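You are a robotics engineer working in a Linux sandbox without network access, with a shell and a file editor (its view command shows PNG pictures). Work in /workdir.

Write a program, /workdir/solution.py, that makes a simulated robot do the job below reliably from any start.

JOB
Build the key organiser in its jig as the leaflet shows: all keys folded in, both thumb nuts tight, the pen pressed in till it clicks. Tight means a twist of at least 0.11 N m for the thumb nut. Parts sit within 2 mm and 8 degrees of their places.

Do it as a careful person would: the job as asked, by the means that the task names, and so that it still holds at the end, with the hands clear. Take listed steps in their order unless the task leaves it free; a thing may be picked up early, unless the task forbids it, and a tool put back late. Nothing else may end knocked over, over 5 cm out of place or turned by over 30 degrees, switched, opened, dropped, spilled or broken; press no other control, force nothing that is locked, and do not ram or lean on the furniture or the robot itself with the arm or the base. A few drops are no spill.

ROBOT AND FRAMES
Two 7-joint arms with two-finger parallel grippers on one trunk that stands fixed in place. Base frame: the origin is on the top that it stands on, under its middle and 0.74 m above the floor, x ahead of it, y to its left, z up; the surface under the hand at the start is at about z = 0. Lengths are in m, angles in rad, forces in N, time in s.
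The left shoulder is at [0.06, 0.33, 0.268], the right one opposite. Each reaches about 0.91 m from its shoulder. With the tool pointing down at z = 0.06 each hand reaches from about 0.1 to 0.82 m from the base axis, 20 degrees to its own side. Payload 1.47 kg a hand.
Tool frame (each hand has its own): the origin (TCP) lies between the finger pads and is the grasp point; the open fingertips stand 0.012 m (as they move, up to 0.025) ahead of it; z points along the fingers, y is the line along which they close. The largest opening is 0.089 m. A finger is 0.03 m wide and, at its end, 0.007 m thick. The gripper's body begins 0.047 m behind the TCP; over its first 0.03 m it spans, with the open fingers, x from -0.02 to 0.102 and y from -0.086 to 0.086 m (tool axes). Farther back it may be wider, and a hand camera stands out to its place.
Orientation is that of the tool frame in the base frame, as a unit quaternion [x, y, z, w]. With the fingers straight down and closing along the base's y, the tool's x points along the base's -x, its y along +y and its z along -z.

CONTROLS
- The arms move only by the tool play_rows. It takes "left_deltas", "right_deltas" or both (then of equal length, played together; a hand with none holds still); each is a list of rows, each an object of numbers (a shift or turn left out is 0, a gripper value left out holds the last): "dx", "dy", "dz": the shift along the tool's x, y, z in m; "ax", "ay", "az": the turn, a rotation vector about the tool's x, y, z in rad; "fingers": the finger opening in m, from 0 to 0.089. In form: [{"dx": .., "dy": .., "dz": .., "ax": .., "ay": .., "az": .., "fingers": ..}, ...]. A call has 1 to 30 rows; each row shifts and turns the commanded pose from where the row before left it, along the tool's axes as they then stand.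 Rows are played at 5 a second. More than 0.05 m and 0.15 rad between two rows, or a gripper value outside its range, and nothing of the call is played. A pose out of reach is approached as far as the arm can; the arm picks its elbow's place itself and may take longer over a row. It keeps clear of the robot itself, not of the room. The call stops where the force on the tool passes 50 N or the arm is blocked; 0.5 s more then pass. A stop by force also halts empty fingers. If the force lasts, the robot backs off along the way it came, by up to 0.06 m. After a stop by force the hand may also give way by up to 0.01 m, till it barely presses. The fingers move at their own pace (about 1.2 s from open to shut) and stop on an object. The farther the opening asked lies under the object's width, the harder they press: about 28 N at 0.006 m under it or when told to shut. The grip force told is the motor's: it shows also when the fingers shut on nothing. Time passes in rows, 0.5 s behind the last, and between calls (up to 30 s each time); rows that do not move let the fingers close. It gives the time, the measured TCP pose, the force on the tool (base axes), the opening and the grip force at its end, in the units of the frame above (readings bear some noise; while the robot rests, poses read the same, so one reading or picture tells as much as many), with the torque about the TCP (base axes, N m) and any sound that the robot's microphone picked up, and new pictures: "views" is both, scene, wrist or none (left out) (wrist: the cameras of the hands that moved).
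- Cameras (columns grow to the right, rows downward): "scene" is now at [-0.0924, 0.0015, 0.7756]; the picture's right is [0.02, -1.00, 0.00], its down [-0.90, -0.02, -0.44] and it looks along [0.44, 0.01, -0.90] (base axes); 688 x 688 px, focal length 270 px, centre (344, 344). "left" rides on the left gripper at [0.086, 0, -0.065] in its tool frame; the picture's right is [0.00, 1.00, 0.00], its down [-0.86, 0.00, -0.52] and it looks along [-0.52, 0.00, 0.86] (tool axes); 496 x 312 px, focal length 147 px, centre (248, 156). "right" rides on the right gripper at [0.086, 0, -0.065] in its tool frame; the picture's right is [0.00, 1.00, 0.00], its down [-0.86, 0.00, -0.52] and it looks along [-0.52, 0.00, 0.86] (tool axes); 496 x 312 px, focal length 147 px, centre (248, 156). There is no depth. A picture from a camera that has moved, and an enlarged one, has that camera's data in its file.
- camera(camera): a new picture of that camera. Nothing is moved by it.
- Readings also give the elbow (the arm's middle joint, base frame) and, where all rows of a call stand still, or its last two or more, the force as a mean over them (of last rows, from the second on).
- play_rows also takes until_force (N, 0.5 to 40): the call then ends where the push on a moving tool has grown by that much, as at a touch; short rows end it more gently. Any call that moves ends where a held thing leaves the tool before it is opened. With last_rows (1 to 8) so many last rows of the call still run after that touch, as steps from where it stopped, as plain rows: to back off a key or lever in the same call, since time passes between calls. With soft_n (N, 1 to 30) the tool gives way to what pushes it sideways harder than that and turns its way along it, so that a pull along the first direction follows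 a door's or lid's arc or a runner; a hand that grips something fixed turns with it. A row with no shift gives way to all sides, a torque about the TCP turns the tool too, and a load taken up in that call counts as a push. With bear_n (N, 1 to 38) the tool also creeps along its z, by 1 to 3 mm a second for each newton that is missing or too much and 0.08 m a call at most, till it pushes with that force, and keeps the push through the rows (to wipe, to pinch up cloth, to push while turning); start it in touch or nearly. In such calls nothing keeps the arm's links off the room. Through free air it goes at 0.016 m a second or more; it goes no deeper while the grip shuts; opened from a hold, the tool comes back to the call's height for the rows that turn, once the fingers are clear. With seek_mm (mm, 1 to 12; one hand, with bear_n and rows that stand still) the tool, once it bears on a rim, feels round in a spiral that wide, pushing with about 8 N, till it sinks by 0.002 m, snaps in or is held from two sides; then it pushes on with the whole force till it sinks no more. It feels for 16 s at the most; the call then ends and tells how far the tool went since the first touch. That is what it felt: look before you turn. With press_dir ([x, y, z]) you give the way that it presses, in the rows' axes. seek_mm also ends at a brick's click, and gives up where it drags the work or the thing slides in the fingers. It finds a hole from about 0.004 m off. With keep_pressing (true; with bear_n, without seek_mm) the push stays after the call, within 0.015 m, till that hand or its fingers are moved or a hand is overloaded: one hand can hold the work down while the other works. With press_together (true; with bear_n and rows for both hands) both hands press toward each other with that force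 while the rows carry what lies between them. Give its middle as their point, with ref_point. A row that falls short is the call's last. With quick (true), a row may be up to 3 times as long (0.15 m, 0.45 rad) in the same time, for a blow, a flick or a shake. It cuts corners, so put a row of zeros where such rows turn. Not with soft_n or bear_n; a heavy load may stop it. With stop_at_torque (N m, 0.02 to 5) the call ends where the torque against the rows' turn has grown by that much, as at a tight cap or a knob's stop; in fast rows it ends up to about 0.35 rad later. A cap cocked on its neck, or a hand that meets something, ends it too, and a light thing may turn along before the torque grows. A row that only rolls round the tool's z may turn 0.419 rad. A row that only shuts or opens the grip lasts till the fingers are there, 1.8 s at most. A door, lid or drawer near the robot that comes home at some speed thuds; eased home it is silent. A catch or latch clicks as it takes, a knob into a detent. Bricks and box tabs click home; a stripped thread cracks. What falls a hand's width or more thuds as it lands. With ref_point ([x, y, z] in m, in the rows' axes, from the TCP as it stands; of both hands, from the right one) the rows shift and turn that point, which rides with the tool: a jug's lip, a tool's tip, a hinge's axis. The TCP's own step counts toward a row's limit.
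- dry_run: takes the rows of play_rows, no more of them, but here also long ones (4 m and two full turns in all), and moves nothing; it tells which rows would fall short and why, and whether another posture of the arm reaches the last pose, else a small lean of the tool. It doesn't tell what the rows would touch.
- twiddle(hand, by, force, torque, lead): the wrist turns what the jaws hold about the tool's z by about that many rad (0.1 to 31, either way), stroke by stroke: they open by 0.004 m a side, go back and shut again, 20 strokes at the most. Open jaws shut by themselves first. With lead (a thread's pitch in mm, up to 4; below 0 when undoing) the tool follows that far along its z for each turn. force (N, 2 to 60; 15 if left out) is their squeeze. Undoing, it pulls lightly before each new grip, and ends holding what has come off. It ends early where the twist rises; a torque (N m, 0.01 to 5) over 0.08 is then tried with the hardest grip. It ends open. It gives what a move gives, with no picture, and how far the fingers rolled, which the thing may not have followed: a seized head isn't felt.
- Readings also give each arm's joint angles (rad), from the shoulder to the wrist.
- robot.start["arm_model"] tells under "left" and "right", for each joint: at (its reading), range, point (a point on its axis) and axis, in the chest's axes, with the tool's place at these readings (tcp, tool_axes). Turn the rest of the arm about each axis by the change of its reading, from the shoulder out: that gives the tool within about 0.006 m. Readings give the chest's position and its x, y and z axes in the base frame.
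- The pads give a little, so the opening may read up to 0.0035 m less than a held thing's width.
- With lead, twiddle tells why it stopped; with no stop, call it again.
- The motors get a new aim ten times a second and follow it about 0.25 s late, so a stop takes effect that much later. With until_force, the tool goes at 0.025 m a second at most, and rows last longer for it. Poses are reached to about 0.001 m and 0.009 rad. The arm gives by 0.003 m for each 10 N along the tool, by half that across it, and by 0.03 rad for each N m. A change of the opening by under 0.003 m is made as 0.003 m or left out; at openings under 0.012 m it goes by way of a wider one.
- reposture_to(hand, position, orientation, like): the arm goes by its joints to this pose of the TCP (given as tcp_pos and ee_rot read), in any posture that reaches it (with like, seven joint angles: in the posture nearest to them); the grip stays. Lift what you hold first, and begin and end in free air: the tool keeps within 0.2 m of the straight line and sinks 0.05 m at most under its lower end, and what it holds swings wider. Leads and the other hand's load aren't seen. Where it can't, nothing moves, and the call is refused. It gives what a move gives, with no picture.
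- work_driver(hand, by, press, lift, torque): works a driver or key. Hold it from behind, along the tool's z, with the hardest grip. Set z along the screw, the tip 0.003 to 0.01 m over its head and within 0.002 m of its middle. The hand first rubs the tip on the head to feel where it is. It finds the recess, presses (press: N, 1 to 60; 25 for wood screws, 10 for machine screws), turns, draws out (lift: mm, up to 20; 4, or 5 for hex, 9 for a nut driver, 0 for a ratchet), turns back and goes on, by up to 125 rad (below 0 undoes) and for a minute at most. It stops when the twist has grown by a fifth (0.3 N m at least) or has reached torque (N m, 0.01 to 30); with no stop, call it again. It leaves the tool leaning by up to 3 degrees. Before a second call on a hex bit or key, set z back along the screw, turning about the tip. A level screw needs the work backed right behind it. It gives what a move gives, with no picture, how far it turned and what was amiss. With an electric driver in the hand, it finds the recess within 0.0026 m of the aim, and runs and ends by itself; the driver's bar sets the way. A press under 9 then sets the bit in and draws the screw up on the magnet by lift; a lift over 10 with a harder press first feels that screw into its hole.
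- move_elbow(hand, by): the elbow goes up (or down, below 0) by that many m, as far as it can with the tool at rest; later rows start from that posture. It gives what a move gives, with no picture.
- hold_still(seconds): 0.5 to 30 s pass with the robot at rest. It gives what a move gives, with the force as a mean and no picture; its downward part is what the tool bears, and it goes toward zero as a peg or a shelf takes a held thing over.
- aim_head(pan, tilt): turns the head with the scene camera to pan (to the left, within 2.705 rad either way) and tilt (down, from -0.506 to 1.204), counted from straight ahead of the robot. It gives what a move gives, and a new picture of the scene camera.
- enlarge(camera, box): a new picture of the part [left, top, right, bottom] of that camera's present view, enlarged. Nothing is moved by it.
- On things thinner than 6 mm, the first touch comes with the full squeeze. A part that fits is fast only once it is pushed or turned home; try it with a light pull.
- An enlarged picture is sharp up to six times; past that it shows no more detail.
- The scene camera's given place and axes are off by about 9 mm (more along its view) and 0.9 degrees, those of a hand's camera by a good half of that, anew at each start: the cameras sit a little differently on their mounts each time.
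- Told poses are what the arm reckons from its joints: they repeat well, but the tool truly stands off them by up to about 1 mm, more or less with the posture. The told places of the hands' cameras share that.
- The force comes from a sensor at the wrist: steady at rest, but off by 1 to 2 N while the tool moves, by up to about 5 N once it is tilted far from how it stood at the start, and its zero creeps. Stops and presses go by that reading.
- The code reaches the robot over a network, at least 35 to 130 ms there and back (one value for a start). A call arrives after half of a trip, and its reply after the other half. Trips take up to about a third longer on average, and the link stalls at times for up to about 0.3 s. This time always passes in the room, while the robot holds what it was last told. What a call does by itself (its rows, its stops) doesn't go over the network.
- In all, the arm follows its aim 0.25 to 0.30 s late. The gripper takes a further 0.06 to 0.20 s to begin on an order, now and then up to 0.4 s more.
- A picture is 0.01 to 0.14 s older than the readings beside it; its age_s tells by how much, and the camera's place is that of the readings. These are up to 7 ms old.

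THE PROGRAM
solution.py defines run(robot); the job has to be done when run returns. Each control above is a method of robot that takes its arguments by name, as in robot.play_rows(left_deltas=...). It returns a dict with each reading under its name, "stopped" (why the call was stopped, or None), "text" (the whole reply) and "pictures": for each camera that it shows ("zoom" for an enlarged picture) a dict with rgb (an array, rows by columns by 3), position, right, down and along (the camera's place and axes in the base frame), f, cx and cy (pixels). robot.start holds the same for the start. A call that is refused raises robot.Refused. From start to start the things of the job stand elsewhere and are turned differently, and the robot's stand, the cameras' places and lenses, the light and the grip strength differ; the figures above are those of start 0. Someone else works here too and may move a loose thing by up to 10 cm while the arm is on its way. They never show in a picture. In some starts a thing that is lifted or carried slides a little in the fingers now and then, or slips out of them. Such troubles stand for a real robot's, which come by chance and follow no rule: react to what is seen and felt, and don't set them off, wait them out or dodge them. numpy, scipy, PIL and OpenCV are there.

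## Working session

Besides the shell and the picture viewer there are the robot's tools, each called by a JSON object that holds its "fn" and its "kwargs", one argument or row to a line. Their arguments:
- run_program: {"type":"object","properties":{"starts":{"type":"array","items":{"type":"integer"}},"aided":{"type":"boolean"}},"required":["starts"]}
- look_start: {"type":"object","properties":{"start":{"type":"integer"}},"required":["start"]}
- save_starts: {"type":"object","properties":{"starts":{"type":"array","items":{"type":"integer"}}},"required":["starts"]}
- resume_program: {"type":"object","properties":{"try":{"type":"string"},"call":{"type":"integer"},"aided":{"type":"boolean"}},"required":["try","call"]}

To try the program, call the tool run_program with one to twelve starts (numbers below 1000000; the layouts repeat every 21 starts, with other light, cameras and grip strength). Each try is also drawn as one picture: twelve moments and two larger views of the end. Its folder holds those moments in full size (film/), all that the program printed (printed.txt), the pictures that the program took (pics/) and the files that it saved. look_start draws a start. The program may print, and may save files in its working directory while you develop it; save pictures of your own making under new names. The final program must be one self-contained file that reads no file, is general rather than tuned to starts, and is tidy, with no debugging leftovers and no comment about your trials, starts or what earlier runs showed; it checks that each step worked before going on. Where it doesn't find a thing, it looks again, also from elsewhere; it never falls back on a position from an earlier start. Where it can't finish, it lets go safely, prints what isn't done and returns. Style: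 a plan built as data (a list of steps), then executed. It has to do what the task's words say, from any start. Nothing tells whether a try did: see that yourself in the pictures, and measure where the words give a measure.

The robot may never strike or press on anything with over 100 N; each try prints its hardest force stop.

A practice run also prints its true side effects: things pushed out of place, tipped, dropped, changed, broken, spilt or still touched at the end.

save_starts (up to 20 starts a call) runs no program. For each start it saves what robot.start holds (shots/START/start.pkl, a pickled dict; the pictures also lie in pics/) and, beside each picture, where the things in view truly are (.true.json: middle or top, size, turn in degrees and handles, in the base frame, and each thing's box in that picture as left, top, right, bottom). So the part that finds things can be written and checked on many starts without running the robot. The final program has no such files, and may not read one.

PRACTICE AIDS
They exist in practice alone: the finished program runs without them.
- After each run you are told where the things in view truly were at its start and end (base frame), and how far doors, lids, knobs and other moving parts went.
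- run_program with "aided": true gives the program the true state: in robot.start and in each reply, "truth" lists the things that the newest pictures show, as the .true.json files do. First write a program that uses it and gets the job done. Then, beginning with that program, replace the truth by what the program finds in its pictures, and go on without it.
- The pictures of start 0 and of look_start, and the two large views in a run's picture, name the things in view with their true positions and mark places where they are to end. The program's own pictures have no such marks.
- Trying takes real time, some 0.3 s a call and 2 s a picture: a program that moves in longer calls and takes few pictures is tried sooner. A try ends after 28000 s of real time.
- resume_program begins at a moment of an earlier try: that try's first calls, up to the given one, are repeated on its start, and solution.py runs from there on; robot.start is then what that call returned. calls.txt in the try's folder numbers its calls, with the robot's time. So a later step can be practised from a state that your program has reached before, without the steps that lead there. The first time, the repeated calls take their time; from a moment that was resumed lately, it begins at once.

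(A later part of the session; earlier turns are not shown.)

```bash
cd /workdir; wc -l src/*.py; ls dev runs | head -100; cat src/a_geom.py src/b_parts.py
```

```text
   256 src/a_geom.py
    97 src/b_parts.py
   300 src/c_fit.py
   196 src/d_kinds.py
    86 src/e_chain.py
   174 src/f_arm.py
   155 src/g_motion.py
   244 src/h_scene.py
   179 src/i_holds.py
   361 src/j_job.py
  2048 total
dev:
all.py
ba.py
build.py
data.py
det.py
hooks.py
lg
lib0.py
m1.py
m2.py
m3.py
meas.py
mont.py
p_base.py
p_floor.py
p_survey.py
probe.py
rect0.py
replay.py
sub.py
tape.py

runs:
002_start0
003_start0
004_start0
005_start0
006_start0
007_start0
008_start0
008_start17
009_start11
009_start12
009_start13
009_start14
009_start16
009_start19
009_start2
009_start6
009_start8
009_start9
010_start0
011_start0
012_start0
012_start15
012_start3
012_start5
013_start15
014_start3
015_start3
016_start3
017_start0
017_start15
017_start18
017_start5
018_start5
019_start0
019_start17
019_start18
019_start5
import itertools
import math
from collections import Counter, namedtuple
from functools import cached_property, lru_cache

import cv2
import numpy as np
from scipy.optimize import least_squares
from scipy.spatial import ConvexHull
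from scipy.spatial.transform import Rotation

MM = 0.001
DEG = math.pi / 180
X, Y, Z = np.eye(3)


# ---------------------------------------------------------------- poses

def turn(axis, angle):
    return Rotation.from_rotvec(np.asarray(axis, float) * angle).as_matrix()


def rotvec(matrix):
    return Rotation.from_matrix(matrix).as_rotvec()


def unit(vector):
    vector = np.asarray(vector, float)
    return vector / np.maximum(np.linalg.norm(vector, axis=-1, keepdims=True), 1e-12)


def pose(position=(0, 0, 0), rotation=None):
    """A 4 x 4 rigid transform."""
    result = np.eye(4)
    result[:3, 3] = position
    if rotation is not None:
        result[:3, :3] = rotation
    return result


def inverse(frame):
    return pose(-frame[:3, :3].T @ frame[:3, 3], frame[:3, :3].T)


def apply(frame, points):
    return np.asarray(points, float) @ frame[:3, :3].T + frame[:3, 3]


def shifted(frame, by):
    """The frame moved along the base's axes."""
    return pose(frame[:3, 3] + by, frame[:3, :3])


def slid(x=0.0, y=0.0, z=0.0):
    return pose((x, y, z))


def spun(axis, angle):
    return pose(rotation=turn(axis, angle))


def yaw_of(frame):
    return math.atan2(frame[1, 0], frame[0, 0])


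def tilt_of(frame):
    return math.acos(np.clip(frame[2, 2], -1, 1))


def apart(a, b):
    """Distance and angle between two frames."""
    return np.linalg.norm(a[:3, 3] - b[:3, 3]), np.linalg.norm(rotvec(a[:3, :3].T @ b[:3, :3]))


def about(point, frame):
    """The turn of the frame, made about that point."""
    return pose(point) @ frame @ pose(-np.asarray(point))


def righted(frame):
    """The frame turned upright by the shortest way."""
    return pose(frame[:3, 3], turn(unit(np.cross(frame[:3, 2], Z)), tilt_of(frame)) @ frame[:3, :3])


def level(position, yaw=0.0):
    return pose(position, turn(Z, yaw))


def on_table(frame):
    """The frame stood level on the table."""
    return level(frame[:3, 3] * (1, 1, 0), yaw_of(frame))


FINGERS_DOWN = spun(Y, math.pi)


# ---------------------------------------------------------------- shapes (given in mm)

def circle(radius, x=0.0, sides=24):
    angles = np.arange(sides) * 2 * math.pi / sides
    return np.c_[x + radius * np.cos(angles), radius * np.sin(angles)]


def oblong(length, width, radius=0.0, x=0.0, y=0.0, steps=4):
    """A rectangle, its corners rounded by radius."""
    corners = []
    for quarter, (sx, sy) in enumerate(((1, 1), (-1, 1), (-1, -1), (1, -1))):
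        for angle in np.linspace(0, math.pi / 2, steps + 1 if radius else 1) + quarter * math.pi / 2:
            corners.append((x + sx * (length / 2 - radius) + radius * math.cos(angle),
                            y + sy * (width / 2 - radius) + radius * math.sin(angle)))
    corners = np.array(corners)
    return corners[np.linalg.norm(corners - np.roll(corners, 1, 0), axis=1) > 1e-6]


def hull_planes(points):
    return np.unique(ConvexHull(points).equations.round(7), axis=0)


class Shape:
    """Convex solids for sight lines and clearances, and points on the edges that a picture shows."""

    def __init__(self, spacing=2.0):
        self.spacing = spacing * MM
        self.solids, self.corners, self.wells = [], [], []
        self.edges = np.zeros((0, 16))

    def solid(self, points):
        points = np.asarray(points, float) * MM
        self.solids.append(hull_planes(points))
        self.corners.append(points)
        return self

    def block(self, outline, low, high):
        """An upright solid whose edges are not looked for."""
        return self.solid([(x, y, z) for x, y in outline for z in (low, high)])

    def prism(self, outline, low, high, paint=1):
        return self.loft([np.c_[outline, np.full(len(outline), z)] for z in (low, high)], paint)

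    def loft(self, rings, paint=1):
        """A solid through rings of points that run anticlockwise about the way from the first to the last."""
        self.solid(np.vstack(rings))
        self._trace(np.array(rings) * MM, paint, -1)
        return self

    def well(self, outline, low, high, through=True):
        """A hole or a pocket in the solid that was added last."""
        rings = np.array([np.c_[outline, np.full(len(outline), z)] for z in (low, high)]) * MM
        self.wells.append((hull_planes(rings.reshape(-1, 3)), low * MM, high * MM, through))
        self._trace(rings, 0, len(self.wells) - 1)
        return self

    def _trace(self, rings, paint, well):
        along = np.roll(rings, -1, 1) - rings
        walls = unit(np.cross(along[:-1], rings[1:] - rings[:-1])) * (-1 if well >= 0 else 1)
        cap = np.tile(unit(np.cross(rings[0], along[0]).sum(0)), (1, rings.shape[1], 1))
        faces = np.concatenate([-cap, walls, cap])
        for k, ring in enumerate(rings):
            lengths = np.linalg.norm(along[k], axis=1)
            marks = np.r_[0, np.cumsum(lengths)]
            count = max(int(marks[-1] / self.spacing), 16 if marks[-1] > 10 * MM else 4)
            for at in (np.arange(count) + 0.37) * marks[-1] / count:
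                i = np.searchsorted(marks, at) - 1
                self._edge(ring[i] + along[k, i] * (at - marks[i]) / lengths[i], along[k, i],
                           faces[k, i], faces[k + 1, i], paint, well)
        for k in range(len(rings) - 1 if well < 0 else 0):
            for i, rise in enumerate(rings[k + 1] - rings[k]):
                count = int(np.linalg.norm(rise) / self.spacing)
                for share in (np.arange(count) + 0.5) / max(count, 1):
                    self._edge(rings[k, i] + rise * share, rise, walls[k, i - 1], walls[k, i], paint, well)

    def _edge(self, point, tangent, face_a, face_b, paint, well):
        sharp = face_a @ face_b < 0.5
        row = np.r_[point, unit(tangent), face_a, face_b, sharp, paint, len(self.solids) - 1, well]
        self.edges = np.vstack([self.edges, row])

    def join(self, other, frame):
        """Adds another shape that stands at frame, which may be turned only about z."""
        back = inverse(frame)
        edges = other.edges.copy()
        edges[:, :12] = (edges[:, :12].reshape(-1, 4, 3) @ frame[:3, :3].T).reshape(-1, 12)
        edges[:, :3] += frame[:3, 3]
        edges[:, 14] += len(self.solids)
        edges[:, 15] += (edges[:, 15] >= 0) * len(self.wells)
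        self.edges = np.vstack([self.edges, edges])
        self.solids += [planes @ back for planes in other.solids]
        self.corners += [apply(frame, points) for points in other.corners]
        self.wells += [(planes @ back, low + frame[2, 3], high + frame[2, 3], through)
                       for planes, low, high, through in other.wells]
        return self

    def only(self, wanted):
        """Keeps just the edge points for which wanted, given their places in mm, is true."""
        self.edges = self.edges[wanted(*self.edges[:, :3].T / MM)]
        return self

    @property
    def points(self):
        return np.vstack(self.corners)

    @property
    def middle(self):
        return (self.points.min(0) + self.points.max(0)) / 2

    @cached_property
    def skin(self):
        """Points along the edges of the solids, some millimetres apart."""
        points = []
        for corners in self.corners:
            hull = ConvexHull(corners)
            for face, (simplex, neighbours) in enumerate(zip(hull.simplices, hull.neighbors)):
                for k, neighbour in enumerate(neighbours):
                    if face < neighbour and hull.equations[face, :3] @ hull.equations[neighbour, :3] < 0.8:
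                        a, b = corners[np.delete(simplex, k)]
                        points.append(np.linspace(a, b, int(np.linalg.norm(b - a) / (4 * MM)) + 2))
        points = np.vstack(points)
        return points[np.unique((points / (1.5 * MM)).round(), axis=0, return_index=True)[1]]

    def distance(self, points):
        """A lower bound of the points' distances from the shape; below zero inside it."""
        return np.min([(points @ planes[:, :3].T + planes[:, 3]).max(-1) for planes in self.solids], axis=0)

    def hides(self, points, eye, owners=None):
        """Which of the points lie behind the shape as seen from eye, all in the shape's own frame."""
        hidden = np.zeros(len(points), bool)
        for index, planes in enumerate(self.solids):
            start = points @ planes[:, :3].T + planes[:, 3] + 0.1 * MM
            rate = planes[:, :3] @ eye + planes[:, 3] - start
            crossing = -start / np.where(np.abs(rate) < 1e-12, 1e-12, rate)
            behind = np.where(rate < 0, crossing, 0).max(1).clip(0) < np.where(rate >= 0, crossing, 1).min(1)
            hidden |= behind if owners is None else behind & (owners != index)
        return hidden

    def outline(self, eye):
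        """Indices of the edge points that face eye, and which of them lie on the silhouette."""
        points, sight = self.edges[:, :3], eye - self.edges[:, :3]
        front_a = (self.edges[:, 6:9] * sight).sum(1) > 0
        front_b = (self.edges[:, 9:12] * sight).sum(1) > 0
        rim = front_a != front_b
        seen = rim | (front_a & (self.edges[:, 12] > 0))
        for index, (planes, low, high, through) in enumerate(self.wells):
            mine = np.flatnonzero(self.edges[:, 15] == index)
            mouth = high if eye[2] > high else low
            deep = np.abs(points[mine, 2] - mouth) > 1e-6
            leave = points[mine] + sight[mine] * ((mouth - points[mine, 2]) / sight[mine, 2])[:, None]
            clear = (leave @ planes[:, :3].T + planes[:, 3]).max(1) < 1e-6
            seen[mine] = (~deep | clear) & (eye[2] > high or (through and eye[2] < low))
            if through and (leave[deep] @ planes[:, :3].T + planes[:, 3]).max(1).min() < 1e-6:
                reach = points[mine] + sight[mine] * ((low + high - mouth - points[mine, 2]) / sight[mine, 2])[:, None]
                rim[mine] &= (reach @ planes[:, :3].T + planes[:, 3]).max(1) < 1e-6
            else:
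                rim[mine] = False
        seen = np.flatnonzero(seen)
        if len(self.solids) > 1:
            seen = seen[~self.hides(points[seen], eye, self.edges[seen, 14])]
        return seen, rim[seen]


# ---------------------------------------------------------------- the kit and the gripper

POST_AT, POST_TOP = 47, 32
PLATE = oblong(120, 26, 13, steps=5)
KEY_OUTLINE = [(10.8, 4), (9.9, 7.3), (7.3, 9.9), (3.7, 11), (-3.7, 11), (-7.3, 9.9), (-9.9, 7.3), (-11, 3.7),
               (-11, -3.7), (-9.9, -7.3), (-7.3, -9.9), (-3.7, -11), (3.7, -11), (7.3, -9.9), (9.9, -7.3),
               (10.8, -4), (41.1, -4), (43.9, -1.3), (37, 3.7), (34, 1.1), (31, 3.3), (28, 0.8), (24.9, 3.6),
               (22, 1.5), (19.2, 4)]


def holed_plate(thickness):
    shape = Shape().prism(PLATE, 0, thickness)
    for x in (POST_AT, -POST_AT):
        shape.well(circle(3.1, x), 0, thickness)
    return shape


def posts():
    shape, profile = Shape(1.0), ((2.5, 6), (2.5, POST_TOP - 1), (1.6, POST_TOP))
    for x in (POST_AT, -POST_AT):
        shape.loft([np.c_[circle(radius, x, 16), np.full(16, z)] for radius, z in profile], paint=2)
    return shape


def mini_pen():
    """Along x with its tip ahead and its tab up; the origin is on the barrel's axis."""
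    profile = ((3, -31), (3, 21), (0.6, 31))
    shape = Shape(1.0).loft([np.c_[np.full(16, x), circle(radius, sides=16)] for radius, x in profile])
    return shape.prism(oblong(16, 6), 0, 10).only(lambda x, y, z: (z > 1) | (np.abs(x) > 8.1) | (z < -0.1))


def parts_board(stands):
    """A board with its felt, whose rim is looked for, and the little stands that carry the parts."""
    shape = Shape(8.0).prism(oblong(157.4, 197.6), 7.9, 8).only(lambda x, y, z: z > 7.95)
    shape.block(oblong(170, 210), 0, 7.7)
    for length, width, x, y, top in stands:
        shape.block(oblong(length, width, x=x, y=y), 8, top)
    return shape


def finger():
    """The finger on the tool's +y side, from the end of its pad's face."""
    shape = Shape(1.5)
    for width, inner, outer, end, radius, length in ((29, 0, 2, -1.2, 2.3, 40), (32, 2, 6.9, 0, 3.6, 42),
                                                     (15.9, 6.9, 13.9, -6.4, 7.9, 52)):
        x, z = oblong(width, length, radius, y=end - length / 2, steps=3).T
        shape.loft([np.c_[x, np.full(len(x), y), z] for y in (outer, inner)])
    points, owners = shape.edges[:, :3], shape.edges[:, 14]
    buried = [((points @ planes[:, :3].T + planes[:, 3]).max(1) < 0.3 * MM) & (owners != index)
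              for index, planes in enumerate(shape.solids)]
    shape.edges[:, 12] = 0
    return shape.only(lambda x, y, z: (z > -34) & ~np.any(buried, axis=0))


KEY_STANDS = [(36, 11, -28, y, 16) for y in (-30, -75)]
PLATE_STANDS = [(8, 21, x, y, 16) for y in (70, 20) for x in (25, -25)]
BRASS_BOARD = parts_board(KEY_STANDS + PLATE_STANDS + [(11, 11, 48, y, 16) for y in (-30, -75)])
STEEL_BOARD = parts_board(KEY_STANDS + PLATE_STANDS[:2] + [(77, 5, 0, y, 13) for y in (13.5, 26.5)]
                          + [(5, 18, x, 20, 13) for x in (36, -36)])
BOARD = parts_board([])
LEAFLET = Shape(10.0).loft([[(x, y, z) for y, z in ((-96, 0), (96, 0), (-48, 265), (-52, 265))] for x in (-210, 210)])
JIG = Shape(3.0).prism(oblong(159.4, 71.4, 5), 0, 18).well(oblong(121.2, 27.2), 13.4, 18, through=False)
POSTS = posts()
POST_SCALE = Shape().prism(PLATE, 0, 6).join(POSTS, np.eye(4))
KEY = Shape(1.2).prism(KEY_OUTLINE, 0, 2.2).well(circle(3.1), 0, 2.2)
LINER = holed_plate(2)
RING = Shape(1.2).prism(circle(8.85), 0, 3).well(circle(3.1), 0, 3)
PEN_SCALE = holed_plate(8).well(oblong(67, 7.5), 3.5, 8, through=False)
NUT = (Shape(1.2).prism(circle(7), -6, -2.1).only(lambda x, y, z: z < -2.2)
       .prism(circle(9.8), -2.1, 6).well(circle(2.6), -6, 6, through=False))
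PEN = mini_pen()
FINGER = finger()
PALM = Shape().block(oblong(60, 90, x=8), -100, -47)
FOOT = Shape().block(circle(82), 0, 65).block(circle(56), 65, 320)
BULK = Shape().block(oblong(128, 80, x=42), -110, -47).block(oblong(90, 90, 30, steps=1), -300, -100)


def fingertip(gap):
    """How far the fingertips stand ahead of the tool's origin at this opening."""
    return (math.sqrt(55 ** 2 - (gap / MM / 2 - 8.95) ** 2) - 30.24) * MM


def fingers(gap):
    side = slid(0, gap / 2, fingertip(gap))
    return Shape().join(FINGER, side).join(FINGER, spun(Z, math.pi) @ side)


def linkage(gap):
    """The bars that carry the fingers."""
    half, tip = gap / MM / 2, fingertip(gap) / MM
    shape = Shape()
    for side in (1, -1):
        section = [(half + 2, tip - 42), (half + 16, tip - 36), (min(half + 54, 87), -38), (45, -75), (10, -50)]
        shape.solid([(x, side * y, z) for y, z in section for x in (-18, 18)])
    return shape
```

```bash
cd /workdir; cat src/c_fit.py src/d_kinds.py
```

```text
# ---------------------------------------------------------------- pictures and model fitting

class View:
    """A picture, the pose of its camera (x right, y down, z along) and what stands in front of it."""

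    def __init__(self, rgb, camera, focal, centre, screens=()):
        self.rgb, self.camera, self.focal = rgb, camera, focal
        self.centre = np.asarray(centre, float) - 0.5
        self.screens = list(screens)
        self.size = np.array(rgb.shape[1::-1])
        self.layers = {}

    def project(self, points):
        local = (np.asarray(points) - self.camera[:3, 3]) @ self.camera[:3, :3]
        depth = np.maximum(local[..., 2:], 1e-3)
        return self.centre + self.focal * local[..., :2] / depth, depth[..., 0]

    def on_level(self, pixels, height):
        """Where the sight lines of the pixels meet a level plane."""
        flat = (np.asarray(pixels, float) - self.centre) / self.focal
        rays = np.concatenate([flat, np.ones_like(flat[..., :1])], -1) @ self.camera[:3, :3].T
        return self.camera[:3, 3] + rays * (height - self.camera[2, 3]) / np.minimum(rays[..., 2:], -1e-3)

    def shows(self, points, others=(), border=3):
        """Which points lie in the picture and behind nothing known."""
        pixels = self.project(points)[0]
        seen = ((pixels > border) & (pixels < self.size - 1 - border)).all(1)
        for shape, frame in self.screens + list(others):
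            back = inverse(frame)
            seen[seen] = ~shape.hides(apply(back, points[seen]), apply(back, self.camera[:3, 3]))
        return seen

    def from_above(self, centre, radius, pitch):
        """The square round centre as a camera at the same place would see it looking straight down."""
        eye, size = self.camera[:3, 3], int(2 * radius / pitch)
        plan = View(np.empty((size, size, 0)), pose(eye, turn(X, math.pi)), (eye[2] - centre[2]) / pitch,
                    size / 2 + (eye - centre)[:2] * (1, -1) / pitch, self.screens)
        pixels = self.project(plan.on_level(np.dstack(np.meshgrid(*[np.arange(size)] * 2)), centre[2]))[0]
        finer = pitch * self.focal / np.linalg.norm(centre - eye)
        plan.rgb = sample(cv2.GaussianBlur(self.tone, (0, 0), max(0.35 * finer, 0.3)), pixels)
        plan.open = sample(self.open, pixels, cv2.BORDER_CONSTANT)
        return plan

    def seen_from(self, frame):
        """The same picture with its places given in the frame's own axes."""
        back = inverse(frame)
        view = View(self.rgb, back @ self.camera, self.focal, self.centre + 0.5,
                    [(shape, back @ each) for shape, each in self.screens])
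        view.layers = self.layers
        return view

    @cached_property
    def tone(self):
        return cv2.GaussianBlur(self.rgb.astype(np.float32), (0, 0), 0.6)

    @cached_property
    def open(self):
        """One where the picture is not covered by a screen, else zero."""
        mask = np.ones(self.size[::-1], np.float32)
        for shape, frame in self.screens:
            for corners in shape.corners:
                pixels, depth = self.project(apply(frame, corners))
                if depth.min() > 20 * MM:
                    cv2.fillConvexPoly(mask, cv2.convexHull(pixels.round().astype(np.int32)), 0)
        return cv2.erode(mask, np.ones((7, 7)))

    def cues(self, paint, blur):
        """Two layers for the direction of any edge, as a doubled angle, and two for the way out of the paint."""
        if (paint, blur) not in self.layers:
            if blur:
                layers = cv2.GaussianBlur(self.cues(paint, 0), (0, 0), blur) * blur
            else:
                root = np.sqrt(self.tone + 20)
                colour = 2 * root - root.mean(2, keepdims=True)
                (dx, px), (dy, py) = ([cv2.Sobel(layer, -1, *way, scale=1 / 8) for layer in (colour, paint(self.tone))]
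                                      for way in ((1, 0), (0, 1)))
                edge = np.dstack([(dx * dx - dy * dy).mean(2), 2 * (dx * dy).mean(2)])
                edge /= (dx * dx + dy * dy).mean(2, keepdims=True) + 0.4 ** 2
                outward = -np.dstack([px, py]) / (np.hypot(px, py)[..., None] + 0.12)
                layers = np.dstack([edge, outward]) * self.open[..., None]
            self.layers[paint, blur] = layers.astype(np.float32)
        return self.layers[paint, blur]


def sample(image, pixels, border=cv2.BORDER_REPLICATE):
    grid = pixels.reshape(-1, pixels.shape[-2], 2).astype(np.float32)
    return cv2.remap(image, grid, None, cv2.INTER_LINEAR, borderMode=border).reshape(pixels.shape[:-1] + image.shape[2:])


Trace = namedtuple("Trace", "index rim points pixels normals slopes scale")


def trace(shape, frame, view, others=(), screened=True):
    """The shape's visible edge points in a view, their outward normals there, and how they follow the pose."""
    eye = view.camera[:3, 3]
    index, rim = shape.outline(apply(inverse(frame), eye))
    points = apply(frame, shape.edges[index, :3])
    if screened:
        keep = view.shows(points, others)
        index, rim, points = index[keep], rim[keep], points[keep]
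    edges = shape.edges[index]
    pixels, depth = view.project(points)
    across = unit(np.cross(edges[:, 3:6] @ frame[:3, :3].T, points - eye))
    outward = (edges[:, 6:9] + edges[:, 9:12]) @ frame[:3, :3].T
    across *= np.where((across * outward).sum(1) < 0, -1, 1)[:, None]
    flat = across @ view.camera[:3, :2]
    scale = view.focal / depth / np.linalg.norm(flat, axis=1)
    slopes = np.c_[across, np.cross(points - frame[:3, 3], across)] * scale[:, None]
    return Trace(index, rim, points, pixels, unit(flat), slopes, view.focal / depth)


def uncrowded(found, gap):
    """Leaves out the inner edges that run within gap pixels of the silhouette."""
    keep = np.ones(len(found.index), bool)
    if found.rim.any() and not found.rim.all():
        away = found.pixels[~found.rim, None] - found.pixels[found.rim]
        nearest = (away ** 2).sum(2).argmin(1)
        away = away[np.arange(len(nearest)), nearest]
        keep[~found.rim] = np.abs((away * found.normals[found.rim][nearest]).sum(1)) > gap
    return Trace(*(column[keep] for column in found))


def contrasts(view, found, reach):
    """Edge strength along each normal, every half pixel out to reach."""
    steps = np.arange(-2 * reach - 1, 2 * reach + 2) * 0.5
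    line = found.pixels[:, None] + steps[:, None] * found.normals[:, None]
    side = found.normals[:, None, ::-1] * (1, -1)
    profile = sum(sample(view.tone, line + side * k) for k in (-1.2, 0, 1.2)) / 3
    change = profile[:, 2:] - profile[:, :-2]
    light = (profile[:, 2:] + profile[:, :-2]).mean(2) / 2
    grey = change.mean(2, keepdims=True)
    strength = np.sqrt(grey[..., 0] ** 2 + 3 * ((change - grey) ** 2).mean(2))
    return steps[1:-1], strength * 12 / np.sqrt(light + 25)


def peaks(steps, strength, most=4):
    """The offsets and strengths of each row's strongest local maxima."""
    before, here, after = strength[:, :-2], strength[:, 1:-1], strength[:, 2:]
    height = np.where((here > before) & (here >= after), here, 0)
    offset = steps[1:-1] + 0.25 * ((after - before) / np.maximum(2 * here - before - after, 1e-6)).clip(-1, 1)
    best = np.argsort(-height, axis=1)[:, :most]
    return np.take_along_axis(offset, best, 1), np.take_along_axis(height, best, 1)


def nudged(frame, step):
    return pose(frame[:3, 3] + step[:3], turn(step[3:], 1.0) @ frame[:3, :3])


FREE = np.array([30 * MM] * 3 + [30 * DEG] * 3)
FLAT = np.array([30 * MM] * 2 + [0.5 * MM] + [0.15 * DEG] * 2 + [30 * DEG])


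def refine(shape, frame, views, widths=(3.0, 1.5, 0.8, 0.6), others=(), prior=None, slack=FREE):
    """Pulls a pose onto the edges in the views; widths are the rounds' catch ranges in pixels.

    The shape may be a list, with one shape for each view."""
    prior = frame if prior is None else prior
    shapes = shape if isinstance(shape, list) else [shape] * len(views)
    for width in widths:
        slopes, offsets, weights = [], [], []
        for shape, view in zip(shapes, views):
            found = uncrowded(trace(shape, frame, view, others), 1.5 + 2.5 * width)
            if len(found.index) >= 4:
                offset, height = peaks(*contrasts(view, found, math.ceil(2.5 * width) + 1))
                slopes.append(found.slopes)
                offsets.append(offset)
                weights.append(height ** 2 / (height ** 2 + 8 ** 2) * np.sqrt(height / 20))
        if not slopes:
            break
        slopes, offsets, weights = np.vstack(slopes), np.vstack(offsets), np.vstack(weights)
        drift, step = offset_of(frame, prior), np.zeros(6)
        for _ in range(6):
            miss = offsets - (slopes @ step)[:, None]
            belief = weights * np.exp(-0.5 * (miss / width) ** 2)
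            belief /= (belief.sum(1, keepdims=True) + 0.15) * (2 * width) ** 2
            step = np.linalg.solve(slopes.T @ (slopes * belief.sum(1)[:, None]) + np.diag(slack ** -2.0),
                                   slopes.T @ (belief * offsets).sum(1) - drift / slack ** 2)
        frame = nudged(frame, step)
    return frame


def support(shape, frame, views, others=()):
    """How well the views' edges bear a pose out, from 0 to 1, and on how many edge points that rests."""
    marks = []
    for shape, view in zip(shape if isinstance(shape, list) else [shape] * len(views), views):
        found = uncrowded(trace(shape, frame, view, others), 2.5)
        if len(found.index) >= 4:
            offset, height = peaks(*contrasts(view, found, 3))
            marks.append((height ** 2 / (height ** 2 + 6 ** 2) * np.exp(-0.5 * (offset / 0.7) ** 2)).max(1))
    marks = np.concatenate(marks) if marks else np.zeros(0)
    return marks.sum() / (len(marks) + 5), len(marks)


def offset_of(frame, origin):
    """The step that leads from origin to frame."""
    return np.r_[frame[:3, 3] - origin[:3, 3], rotvec(frame[:3, :3] @ origin[:3, :3].T)]


def calibration(sightings):
    """The turn and shift of a camera on its tool under which its sightings agree.

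    Each is a view, a shape, its pose as fitted there, and whether it rides on the tool or lies on the table.
    What lies on the table is one and the same thing."""
    weights = []
    for view, shape, frame, rides in sightings:
        slopes = trace(shape, frame, view, screened=not rides).slopes
        doubt = np.repeat((0.1 * MM, 0.4 * DEG) if rides else (0.25 * MM, 0.1 * DEG), 3)
        weights.append(np.linalg.inv(np.linalg.cholesky(9 * np.linalg.inv(slopes.T @ slopes) + np.diag(doubt ** 2))))
    lying = next((frame for _, _, frame, rides in sightings if not rides), np.eye(4))

    def misses(guess):
        change, place = nudged(np.eye(4), guess[:6]), level(lying[:3, 3] * (1, 1, 0) + guess[6:9], yaw_of(lying) + guess[9])
        terms = [weight @ offset_of(view.tool @ change @ inverse(view.tool) @ frame, view.tool if rides else place)
                 for weight, (view, _, frame, rides) in zip(weights, sightings)]
        return np.concatenate(terms + [guess[3:6] / DEG, [guess[8] / (0.7 * MM)], guess[6:]])

    return nudged(np.eye(4), least_squares(misses, np.zeros(10), x_scale=MM).x[:6])


def cue_weights(normals, painted):
    """What each layer of the cues counts for on an edge with this outward normal."""
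    x, y = normals[..., 0], normals[..., 1]
    return np.stack([x * x - y * y, 2 * x * y, x * painted, y * painted], -1)


def silhouette_marks(shape, positions, rotations, view, paint, blur):
    """How well the silhouette and the holes' mouths fit the view's blurred cues, for many poses at once."""
    edges = shape.edges[::1 + len(shape.edges) // 300].astype(np.float32)
    to_camera = (view.camera[:3, :3].T @ rotations).astype(np.float32)
    origin = ((positions - view.camera[:3, 3]) @ view.camera[:3, :3]).astype(np.float32)
    eyes = -(origin[:, None] @ to_camera)[:, 0]
    front_a, front_b = (eyes @ faces.T > (faces * edges[:, :3]).sum(1) for faces in (edges[:, 6:9], edges[:, 9:12]))
    mouths = np.where(np.abs(edges[:, 8]) > 0.9, front_a, front_b)
    which, index = np.nonzero(np.where(edges[:, 15] < 0, front_a != front_b, mouths))
    points, tangents, outward = ((to_camera @ vectors.T)[which, :, index]
                                 for vectors in (edges[:, :3], edges[:, 3:6], edges[:, 6:9] + edges[:, 9:12]))
    points += origin[which]
    across = np.cross(tangents, points)
    normals = unit(across[:, :2]) * np.sign((across * outward).sum(1))[:, None]
    pixels = view.centre + view.focal * points[:, :2] / np.maximum(points[:, 2:], 1e-3)
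    pixels = np.resize(pixels, (len(pixels) // 1000 + 1, 1000, 2))
    cues = sample(view.cues(paint, blur), pixels, cv2.BORDER_CONSTANT).reshape(-1, 4)[:len(index)]
    marks = (cues * cue_weights(normals, edges[index, 13] == 1)).sum(1)
    return np.bincount(which, marks, len(positions)) / (np.bincount(which, minlength=len(positions)) + 1)


def search(shape, paint, frames, views, spread, blurs=(2.5, 1.8, 1.2, 0.8, 0.6), crowd=240):
    """The best pose near the frames, by a crowd of trial poses that closes in; blurs are in mm.

    The spread is that of shifts along and turns about the base axes. The shape may be a list, one for each view."""
    dice = np.random.default_rng(0)
    shapes = shape if isinstance(shape, list) else [shape] * len(views)
    middle = shapes[0].points.mean(0)
    places, rotations = np.array([apply(frame, middle) for frame in frames]), np.array(frames)[:, :3, :3]
    for step, blur in enumerate(np.repeat(blurs, 2)):
        parents = np.arange(crowd * (1 if step else 3)) % len(places)
        moves = dice.normal(size=(len(parents), 6)) * spread * 0.72 ** step * dice.uniform(0.2, 1, (len(parents), 1))
        moves[:len(places)] = 0
        places = places[parents] + moves[:, :3]
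        rotations = Rotation.from_rotvec(moves[:, 3:]).as_matrix() @ rotations[parents]
        marks = 0
        for shape, view in zip(shapes, views):
            pixels = blur * MM * view.focal / view.project(places[0])[1]
            marks = marks + silhouette_marks(shape, places - rotations @ middle, rotations, view, paint,
                                             1.5 ** round(math.log(max(pixels, 1), 1.5)))
        best = np.argsort(-marks)[:12]
        places, rotations = places[best], rotations[best]
    return pose(places[0] - rotations[0] @ middle, rotations[0])


def propose(kind, view, centre, radius, most):
    """Likely poses of a kind of thing round centre, by sliding its silhouettes over the view from above."""
    middle = kind.shape.points.mean(0)
    reach = np.linalg.norm(kind.shape.points - middle, axis=1).max()
    centre = np.r_[centre[:2], kind.height * MM]
    plan = view.from_above(centre, radius + reach, kind.pitch * MM)
    anchor, size, pad = plan.project(centre)[0], plan.size[0], int(3 * reach / MM / kind.pitch)
    weights = cue_weights(np.tile(circle(1, sides=16), (2, 1)), np.arange(32) >= 16).astype(np.float32)
    maps = np.pad(np.tensordot(weights, plan.cues(kind.paint, 1.2), (1, 2)), ((0, 0), (pad, pad), (pad, pad)))
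    best, which = np.zeros((size, size), np.float32), np.zeros((size, size), int)
    for index, rotation in enumerate(kind.attitudes):
        found = trace(kind.shape, pose(centre - rotation @ middle, rotation), plan, screened=False)
        rim = np.flatnonzero(found.rim)[::1 + found.rim.sum() // 90]
        offsets = (found.pixels[rim] - anchor).round().astype(int).clip(-pad, pad) + pad
        layers = np.round(np.arctan2(*found.normals[rim].T[::-1]) * 8 / math.pi).astype(int) % 16
        marks = np.zeros_like(best)
        for (x, y), layer in zip(offsets, layers + 16 * (kind.shape.edges[found.index[rim], 13] == 1)):
            marks += maps[layer, y:y + size, x:x + size]
        marks /= len(rim)
        which[marks > best] = index
        best = np.maximum(best, marks)
    apart_by = 2 * int(0.4 * min(reach, 25 * MM) / MM / kind.pitch) + 1
    rows, columns = np.nonzero((best == cv2.dilate(best, np.ones((apart_by, apart_by)))) & (best > 0.1))
    proposals = []
    for k in np.argsort(-best[rows, columns])[:most]:
        rotation, place = kind.attitudes[which[rows[k], columns[k]]], plan.on_level((columns[k], rows[k]), centre[2])
        proposals.append((best[rows[k], columns[k]], pose(place - rotation @ middle, rotation)))
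    return proposals


# ---------------------------------------------------------------- what each kind of thing looks like

def tint(rgb, more, less):
    return (rgb[..., more] - rgb[..., less]) / np.sqrt(rgb.max(-1) + 20)


def ramp(values, low, high):
    return ((values - low) / (high - low)).clip(0, 1)


def blue(rgb):
    return ramp(tint(rgb, 2, 0), 3.3, 6)


def red(rgb):
    return ramp(tint(rgb, 0, 1), 4, 6.5)


def grey(rgb):
    return ramp(tint(rgb, 2, 0), -4, 0)


def black(rgb):
    return 1 - ramp(rgb.max(-1), 35, 90)


def white(rgb):
    return ramp(rgb.min(-1), 70, 220)


def brassy(rgb):
    return ramp(rgb[..., 1], 60, 220) / 2 + ramp(tint(rgb, 1, 2) - tint(rgb, 0, 1), 0.5, 4) / 2


def steel_or_orange(rgb):
    steel = ramp(tint(rgb, 2, 0), -3.2, -1.2) * ramp(tint(rgb, 2, 0), 2.4, 1.2)
    return np.maximum(red(rgb), steel * ramp(rgb.max(-1), 40, 90))


def attitudes(yaws, *leans):
    """Turns about the upright, in degrees, of a thing that lies flat or has a lean: a roll and a pitch."""
    return [turn(Z, yaw * DEG) @ turn(Y, pitch * DEG) @ turn(X, roll * DEG)
            for roll, pitch in leans or [(0, 0)] for yaw in yaws]


class Kind:
    """A kind of thing: its looks, the height, grid and attitudes at which it is sought, and its symmetry.

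    It fits its place in so many turns about its z. Twins are turns that are easily mistaken for none."""

    def __init__(self, name, shape, paint, height, pitch, attitudes, turns=2, twins=(), reversible=False):
        self.name, self.shape, self.paint = name, shape, paint
        self.height, self.pitch, self.attitudes = height, pitch, attitudes
        self.turns = [spun(Z, 2 * math.pi * k / turns) for k in range(turns)]
        self.twins = [about(shape.middle, pose(rotation=twin)) for twin in twins]
        self.round, self.reversible = turns > 2, reversible

    def tidy(self, frame):
        """The same pose with its better face up and, if the thing is round, its y level."""
        if self.reversible and frame[2, 2] < 0:
            frame = frame @ about(self.shape.middle, spun(X, math.pi))
        if self.round:
            side = unit(np.cross(Z, frame[:3, 2])) if abs(frame[2, 2]) < math.cos(2 * DEG) else Y
            frame = frame @ spun(Z, math.atan2(-side @ frame[:3, 0], side @ frame[:3, 1]))
        return frame


PLATE_ATTITUDES = attitudes(range(0, 180, 4), (0, 0), (0, 18), (35, 0))
KEY_ATTITUDES = attitudes(range(0, 360, 8)) + attitudes(range(0, 360, 12), (45, 0), (0, 35))
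RING_ATTITUDES = attitudes([0]) + attitudes(range(0, 360, 45), (40, 0))
NUT_ATTITUDES = attitudes([0]) + attitudes(range(0, 360, 30), (22, 0), (52, 0), (90, 0))
PEN_ATTITUDES = attitudes(range(0, 360, 8), (0, 0), (75, 0), (-75, 0))
FLIP = attitudes([0], (180, 0))
NUT_TWINS = FLIP + attitudes(range(0, 360, 60), (40, 0), (90, 0), (140, 0))
PEN_TWINS = attitudes([0, 180], *[(roll, 0) for roll in range(0, 360, 45)])

A_LEAFLET = Kind("leaflet", LEAFLET, grey, 132.5, 5, attitudes(range(60, 121, 3)))
A_BOARD = Kind("parts board", BOARD, grey, 6, 4, attitudes(range(0, 180, 3)))
A_JIG = Kind("jig", JIG, grey, 9, 3, attitudes(range(0, 180, 4)))
A_POST_SCALE = Kind("post scale", POST_SCALE, blue, 28, 2, PLATE_ATTITUDES)
A_BRASS_KEY = Kind("brass key", KEY, brassy, 15, 1.3, KEY_ATTITUDES, turns=1, twins=FLIP)
A_LINER = Kind("liner", LINER, red, 15, 2, PLATE_ATTITUDES, reversible=True)
A_STEEL_KEY = Kind("steel key", KEY, white, 15, 1.3, KEY_ATTITUDES, turns=1, twins=FLIP)
A_RING = Kind("spacer ring", RING, white, 15, 1, RING_ATTITUDES, turns=12, twins=RING_ATTITUDES[1::2], reversible=True)
A_PEN_SCALE = Kind("pen scale", PEN_SCALE, blue, 18, 2, PLATE_ATTITUDES, twins=FLIP)
A_NUT = Kind("thumb nut", NUT, black, 10, 1, NUT_ATTITUDES, turns=12, twins=NUT_TWINS)
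A_PEN = Kind("pen", PEN, steel_or_orange, 9, 1.3, PEN_ATTITUDES, twins=PEN_TWINS)


# ---------------------------------------------------------------- recognising things

ROUGHLY = np.array([5 * MM, 5 * MM, 8 * MM, 18 * DEG, 18 * DEG, 8 * DEG])
NEARLY = np.array([2.5 * MM] * 3 + [6 * DEG] * 3)
TWIN_SPREAD = np.array([2 * MM] * 3 + [12 * DEG] * 3)
RESTING_HEIGHTS = np.array([0, 8, 16, 18]) * MM


class Thing:
    """Something that has been seen. In a hand it has a grip: its pose in the tool's frame."""

    def __init__(self, kind, frame, views=(), merit=0.0):
        self.kind, self.shape, self.frame = kind, kind.shape, frame
        self.views, self.merit = list(views), merit
        self.grip = self.hold = self.use = self.seat = None
        self.misses = 0

    @property
    def centre(self):
        return apply(self.frame, self.shape.middle)

    def overlaps(self, other):
        """The share of this thing that lies in the other, give or take a little."""
        return np.mean(other.shape.distance(apply(inverse(other.frame) @ self.frame, self.shape.skin)) < 2.5 * MM)


def showing(shape, frame, views, others=()):
    """Those of the views that show a fair share of the shape."""
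    return [view for view in views if view.shows(apply(frame, shape.skin), others).mean() > 0.4]


def likeness(kind, frame, views, others=()):
    """How well the silhouette's blurred edges, the sharp edges and the paint within bear a pose out, in sum."""
    marks = []
    for view in showing(kind.shape, frame, views, others):
        found = trace(kind.shape, frame, view, others)
        edges = kind.shape.edges[found.index]
        rim = found.rim & (edges[:, 13] == 1) & (edges[:, 15] < 0)
        if rim.sum() > 8:
            pixels, normals, scale = found.pixels[rim][None], found.normals[rim], found.scale[rim, None] * MM
            cues = sample(view.cues(kind.paint, 1.5 ** round(math.log(max(0.6 * scale.mean(), 1), 1.5))), pixels)
            paint = kind.paint(sample(view.tone, pixels - 1.8 * scale * normals)).mean()
            marks.append(min((cues * cue_weights(normals, True)).sum(-1).mean(), 1.2) * min(1, 4 * paint)
                         + support(kind.shape, frame, [view], others)[0] + paint / 2)
    return sum(marks) / (len(marks) + 0.02)


def rested(kind, frame, views, others):
    """The pose laid flat on the surface under it, if the views agree with that."""
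    side = max((spun(X, quarter * math.pi / 2) for quarter in range(4)), key=lambda each: (frame @ each)[2, 2])
    flat = righted(frame @ side) @ inverse(side)
    lifts = RESTING_HEIGHTS - apply(flat, kind.shape.points)[:, 2].min()
    lift = lifts[np.abs(lifts).argmin()]
    if apart(flat, frame)[1] > 14 * DEG or abs(lift) > 4 * MM:
        return frame
    sight = flat[:3, 3] - views[0].camera[:3, 3]
    flat = shifted(flat, lift * (sight / sight[2] if len(views) == 1 else Z))
    flat = refine(kind.shape, flat, views, (2.5, 1.5, 0.8, 0.6), others, slack=FLAT)
    free, bound = (support(kind.shape, each, views, others)[0] for each in (frame, flat))
    evident = apart(flat, frame)[1] < 3 * DEG and abs(lift) < 2 * MM
    return flat if bound > free - (0.2 if evident else 0.06) else frame


def recognise(kind, frame, views, spread=ROUGHLY, others=()):
    """The thing of this kind that fits best near the frame."""
    def worth(trial):
        return likeness(kind, trial, views, others) + 0.03 * trial[2, 2]

    def sharpened(trial):
        return refine(kind.shape, trial, views, (2, 1.2, 0.8, 0.6), others)

    frames = [sharpened(search(kind.shape, kind.paint, [frame], views, spread))]
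    if worth(frames[0]) > 1:
        twins = [search(kind.shape, kind.paint, [frames[0] @ twin], views, TWIN_SPREAD, (1.5, 1, 0.7), 50)
                 for twin in kind.twins]
        frames += [sharpened(twin) for twin in sorted(twins, key=worth)[-5:]]
    frame = max(frames, key=worth)
    frame = kind.tidy(rested(kind, frame, views, others))
    sunk = not -4 * MM < apply(frame, kind.shape.points)[:, 2].min() < 48 * MM
    return Thing(kind, frame, views, 0.0 if sunk else likeness(kind, frame, views, others))


def spot(kind, views, centre, radius, others=()):
    """What might be things of this kind round centre, the likeliest first."""
    proposals = sorted((each for view in views for each in propose(kind, view, centre, radius, 6)), key=lambda p: -p[0])
    things, tried = [], []
    for _, frame in proposals:
        place = apply(frame, kind.shape.middle)
        if len(things) < 6 and all(np.linalg.norm(place - each) > 9 * MM for each in tried):
            things.append(recognise(kind, frame, showing(kind.shape, frame, views) or views, others=others))
            tried += [place, things[-1].centre]
    return sorted(things, key=lambda thing: -thing.merit)


def spot_fixtures(kind, views, centre, radius):
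    """What might be large things of this kind that stand flat on the table, the likeliest first."""
    things, spread = [], np.array([10 * MM, 10 * MM, 1 * MM, 0, 0, 3 * DEG])
    for _, frame in (each for view in views for each in propose(kind, view, centre, radius, 4)):
        frame = on_table(frame)
        seeing = showing(kind.shape, frame, views) or views
        frame = search(kind.shape, kind.paint, [frame], seeing, spread, (8, 5, 3), 80)
        marks = [silhouette_marks(kind.shape, frame[None, :3, 3], frame[None, :3, :3], view, kind.paint, 1.5)
                 for view in seeing]
        things.append(Thing(kind, on_table(frame), seeing, np.mean(marks)))
    return sorted(things, key=lambda thing: -thing.merit)
```

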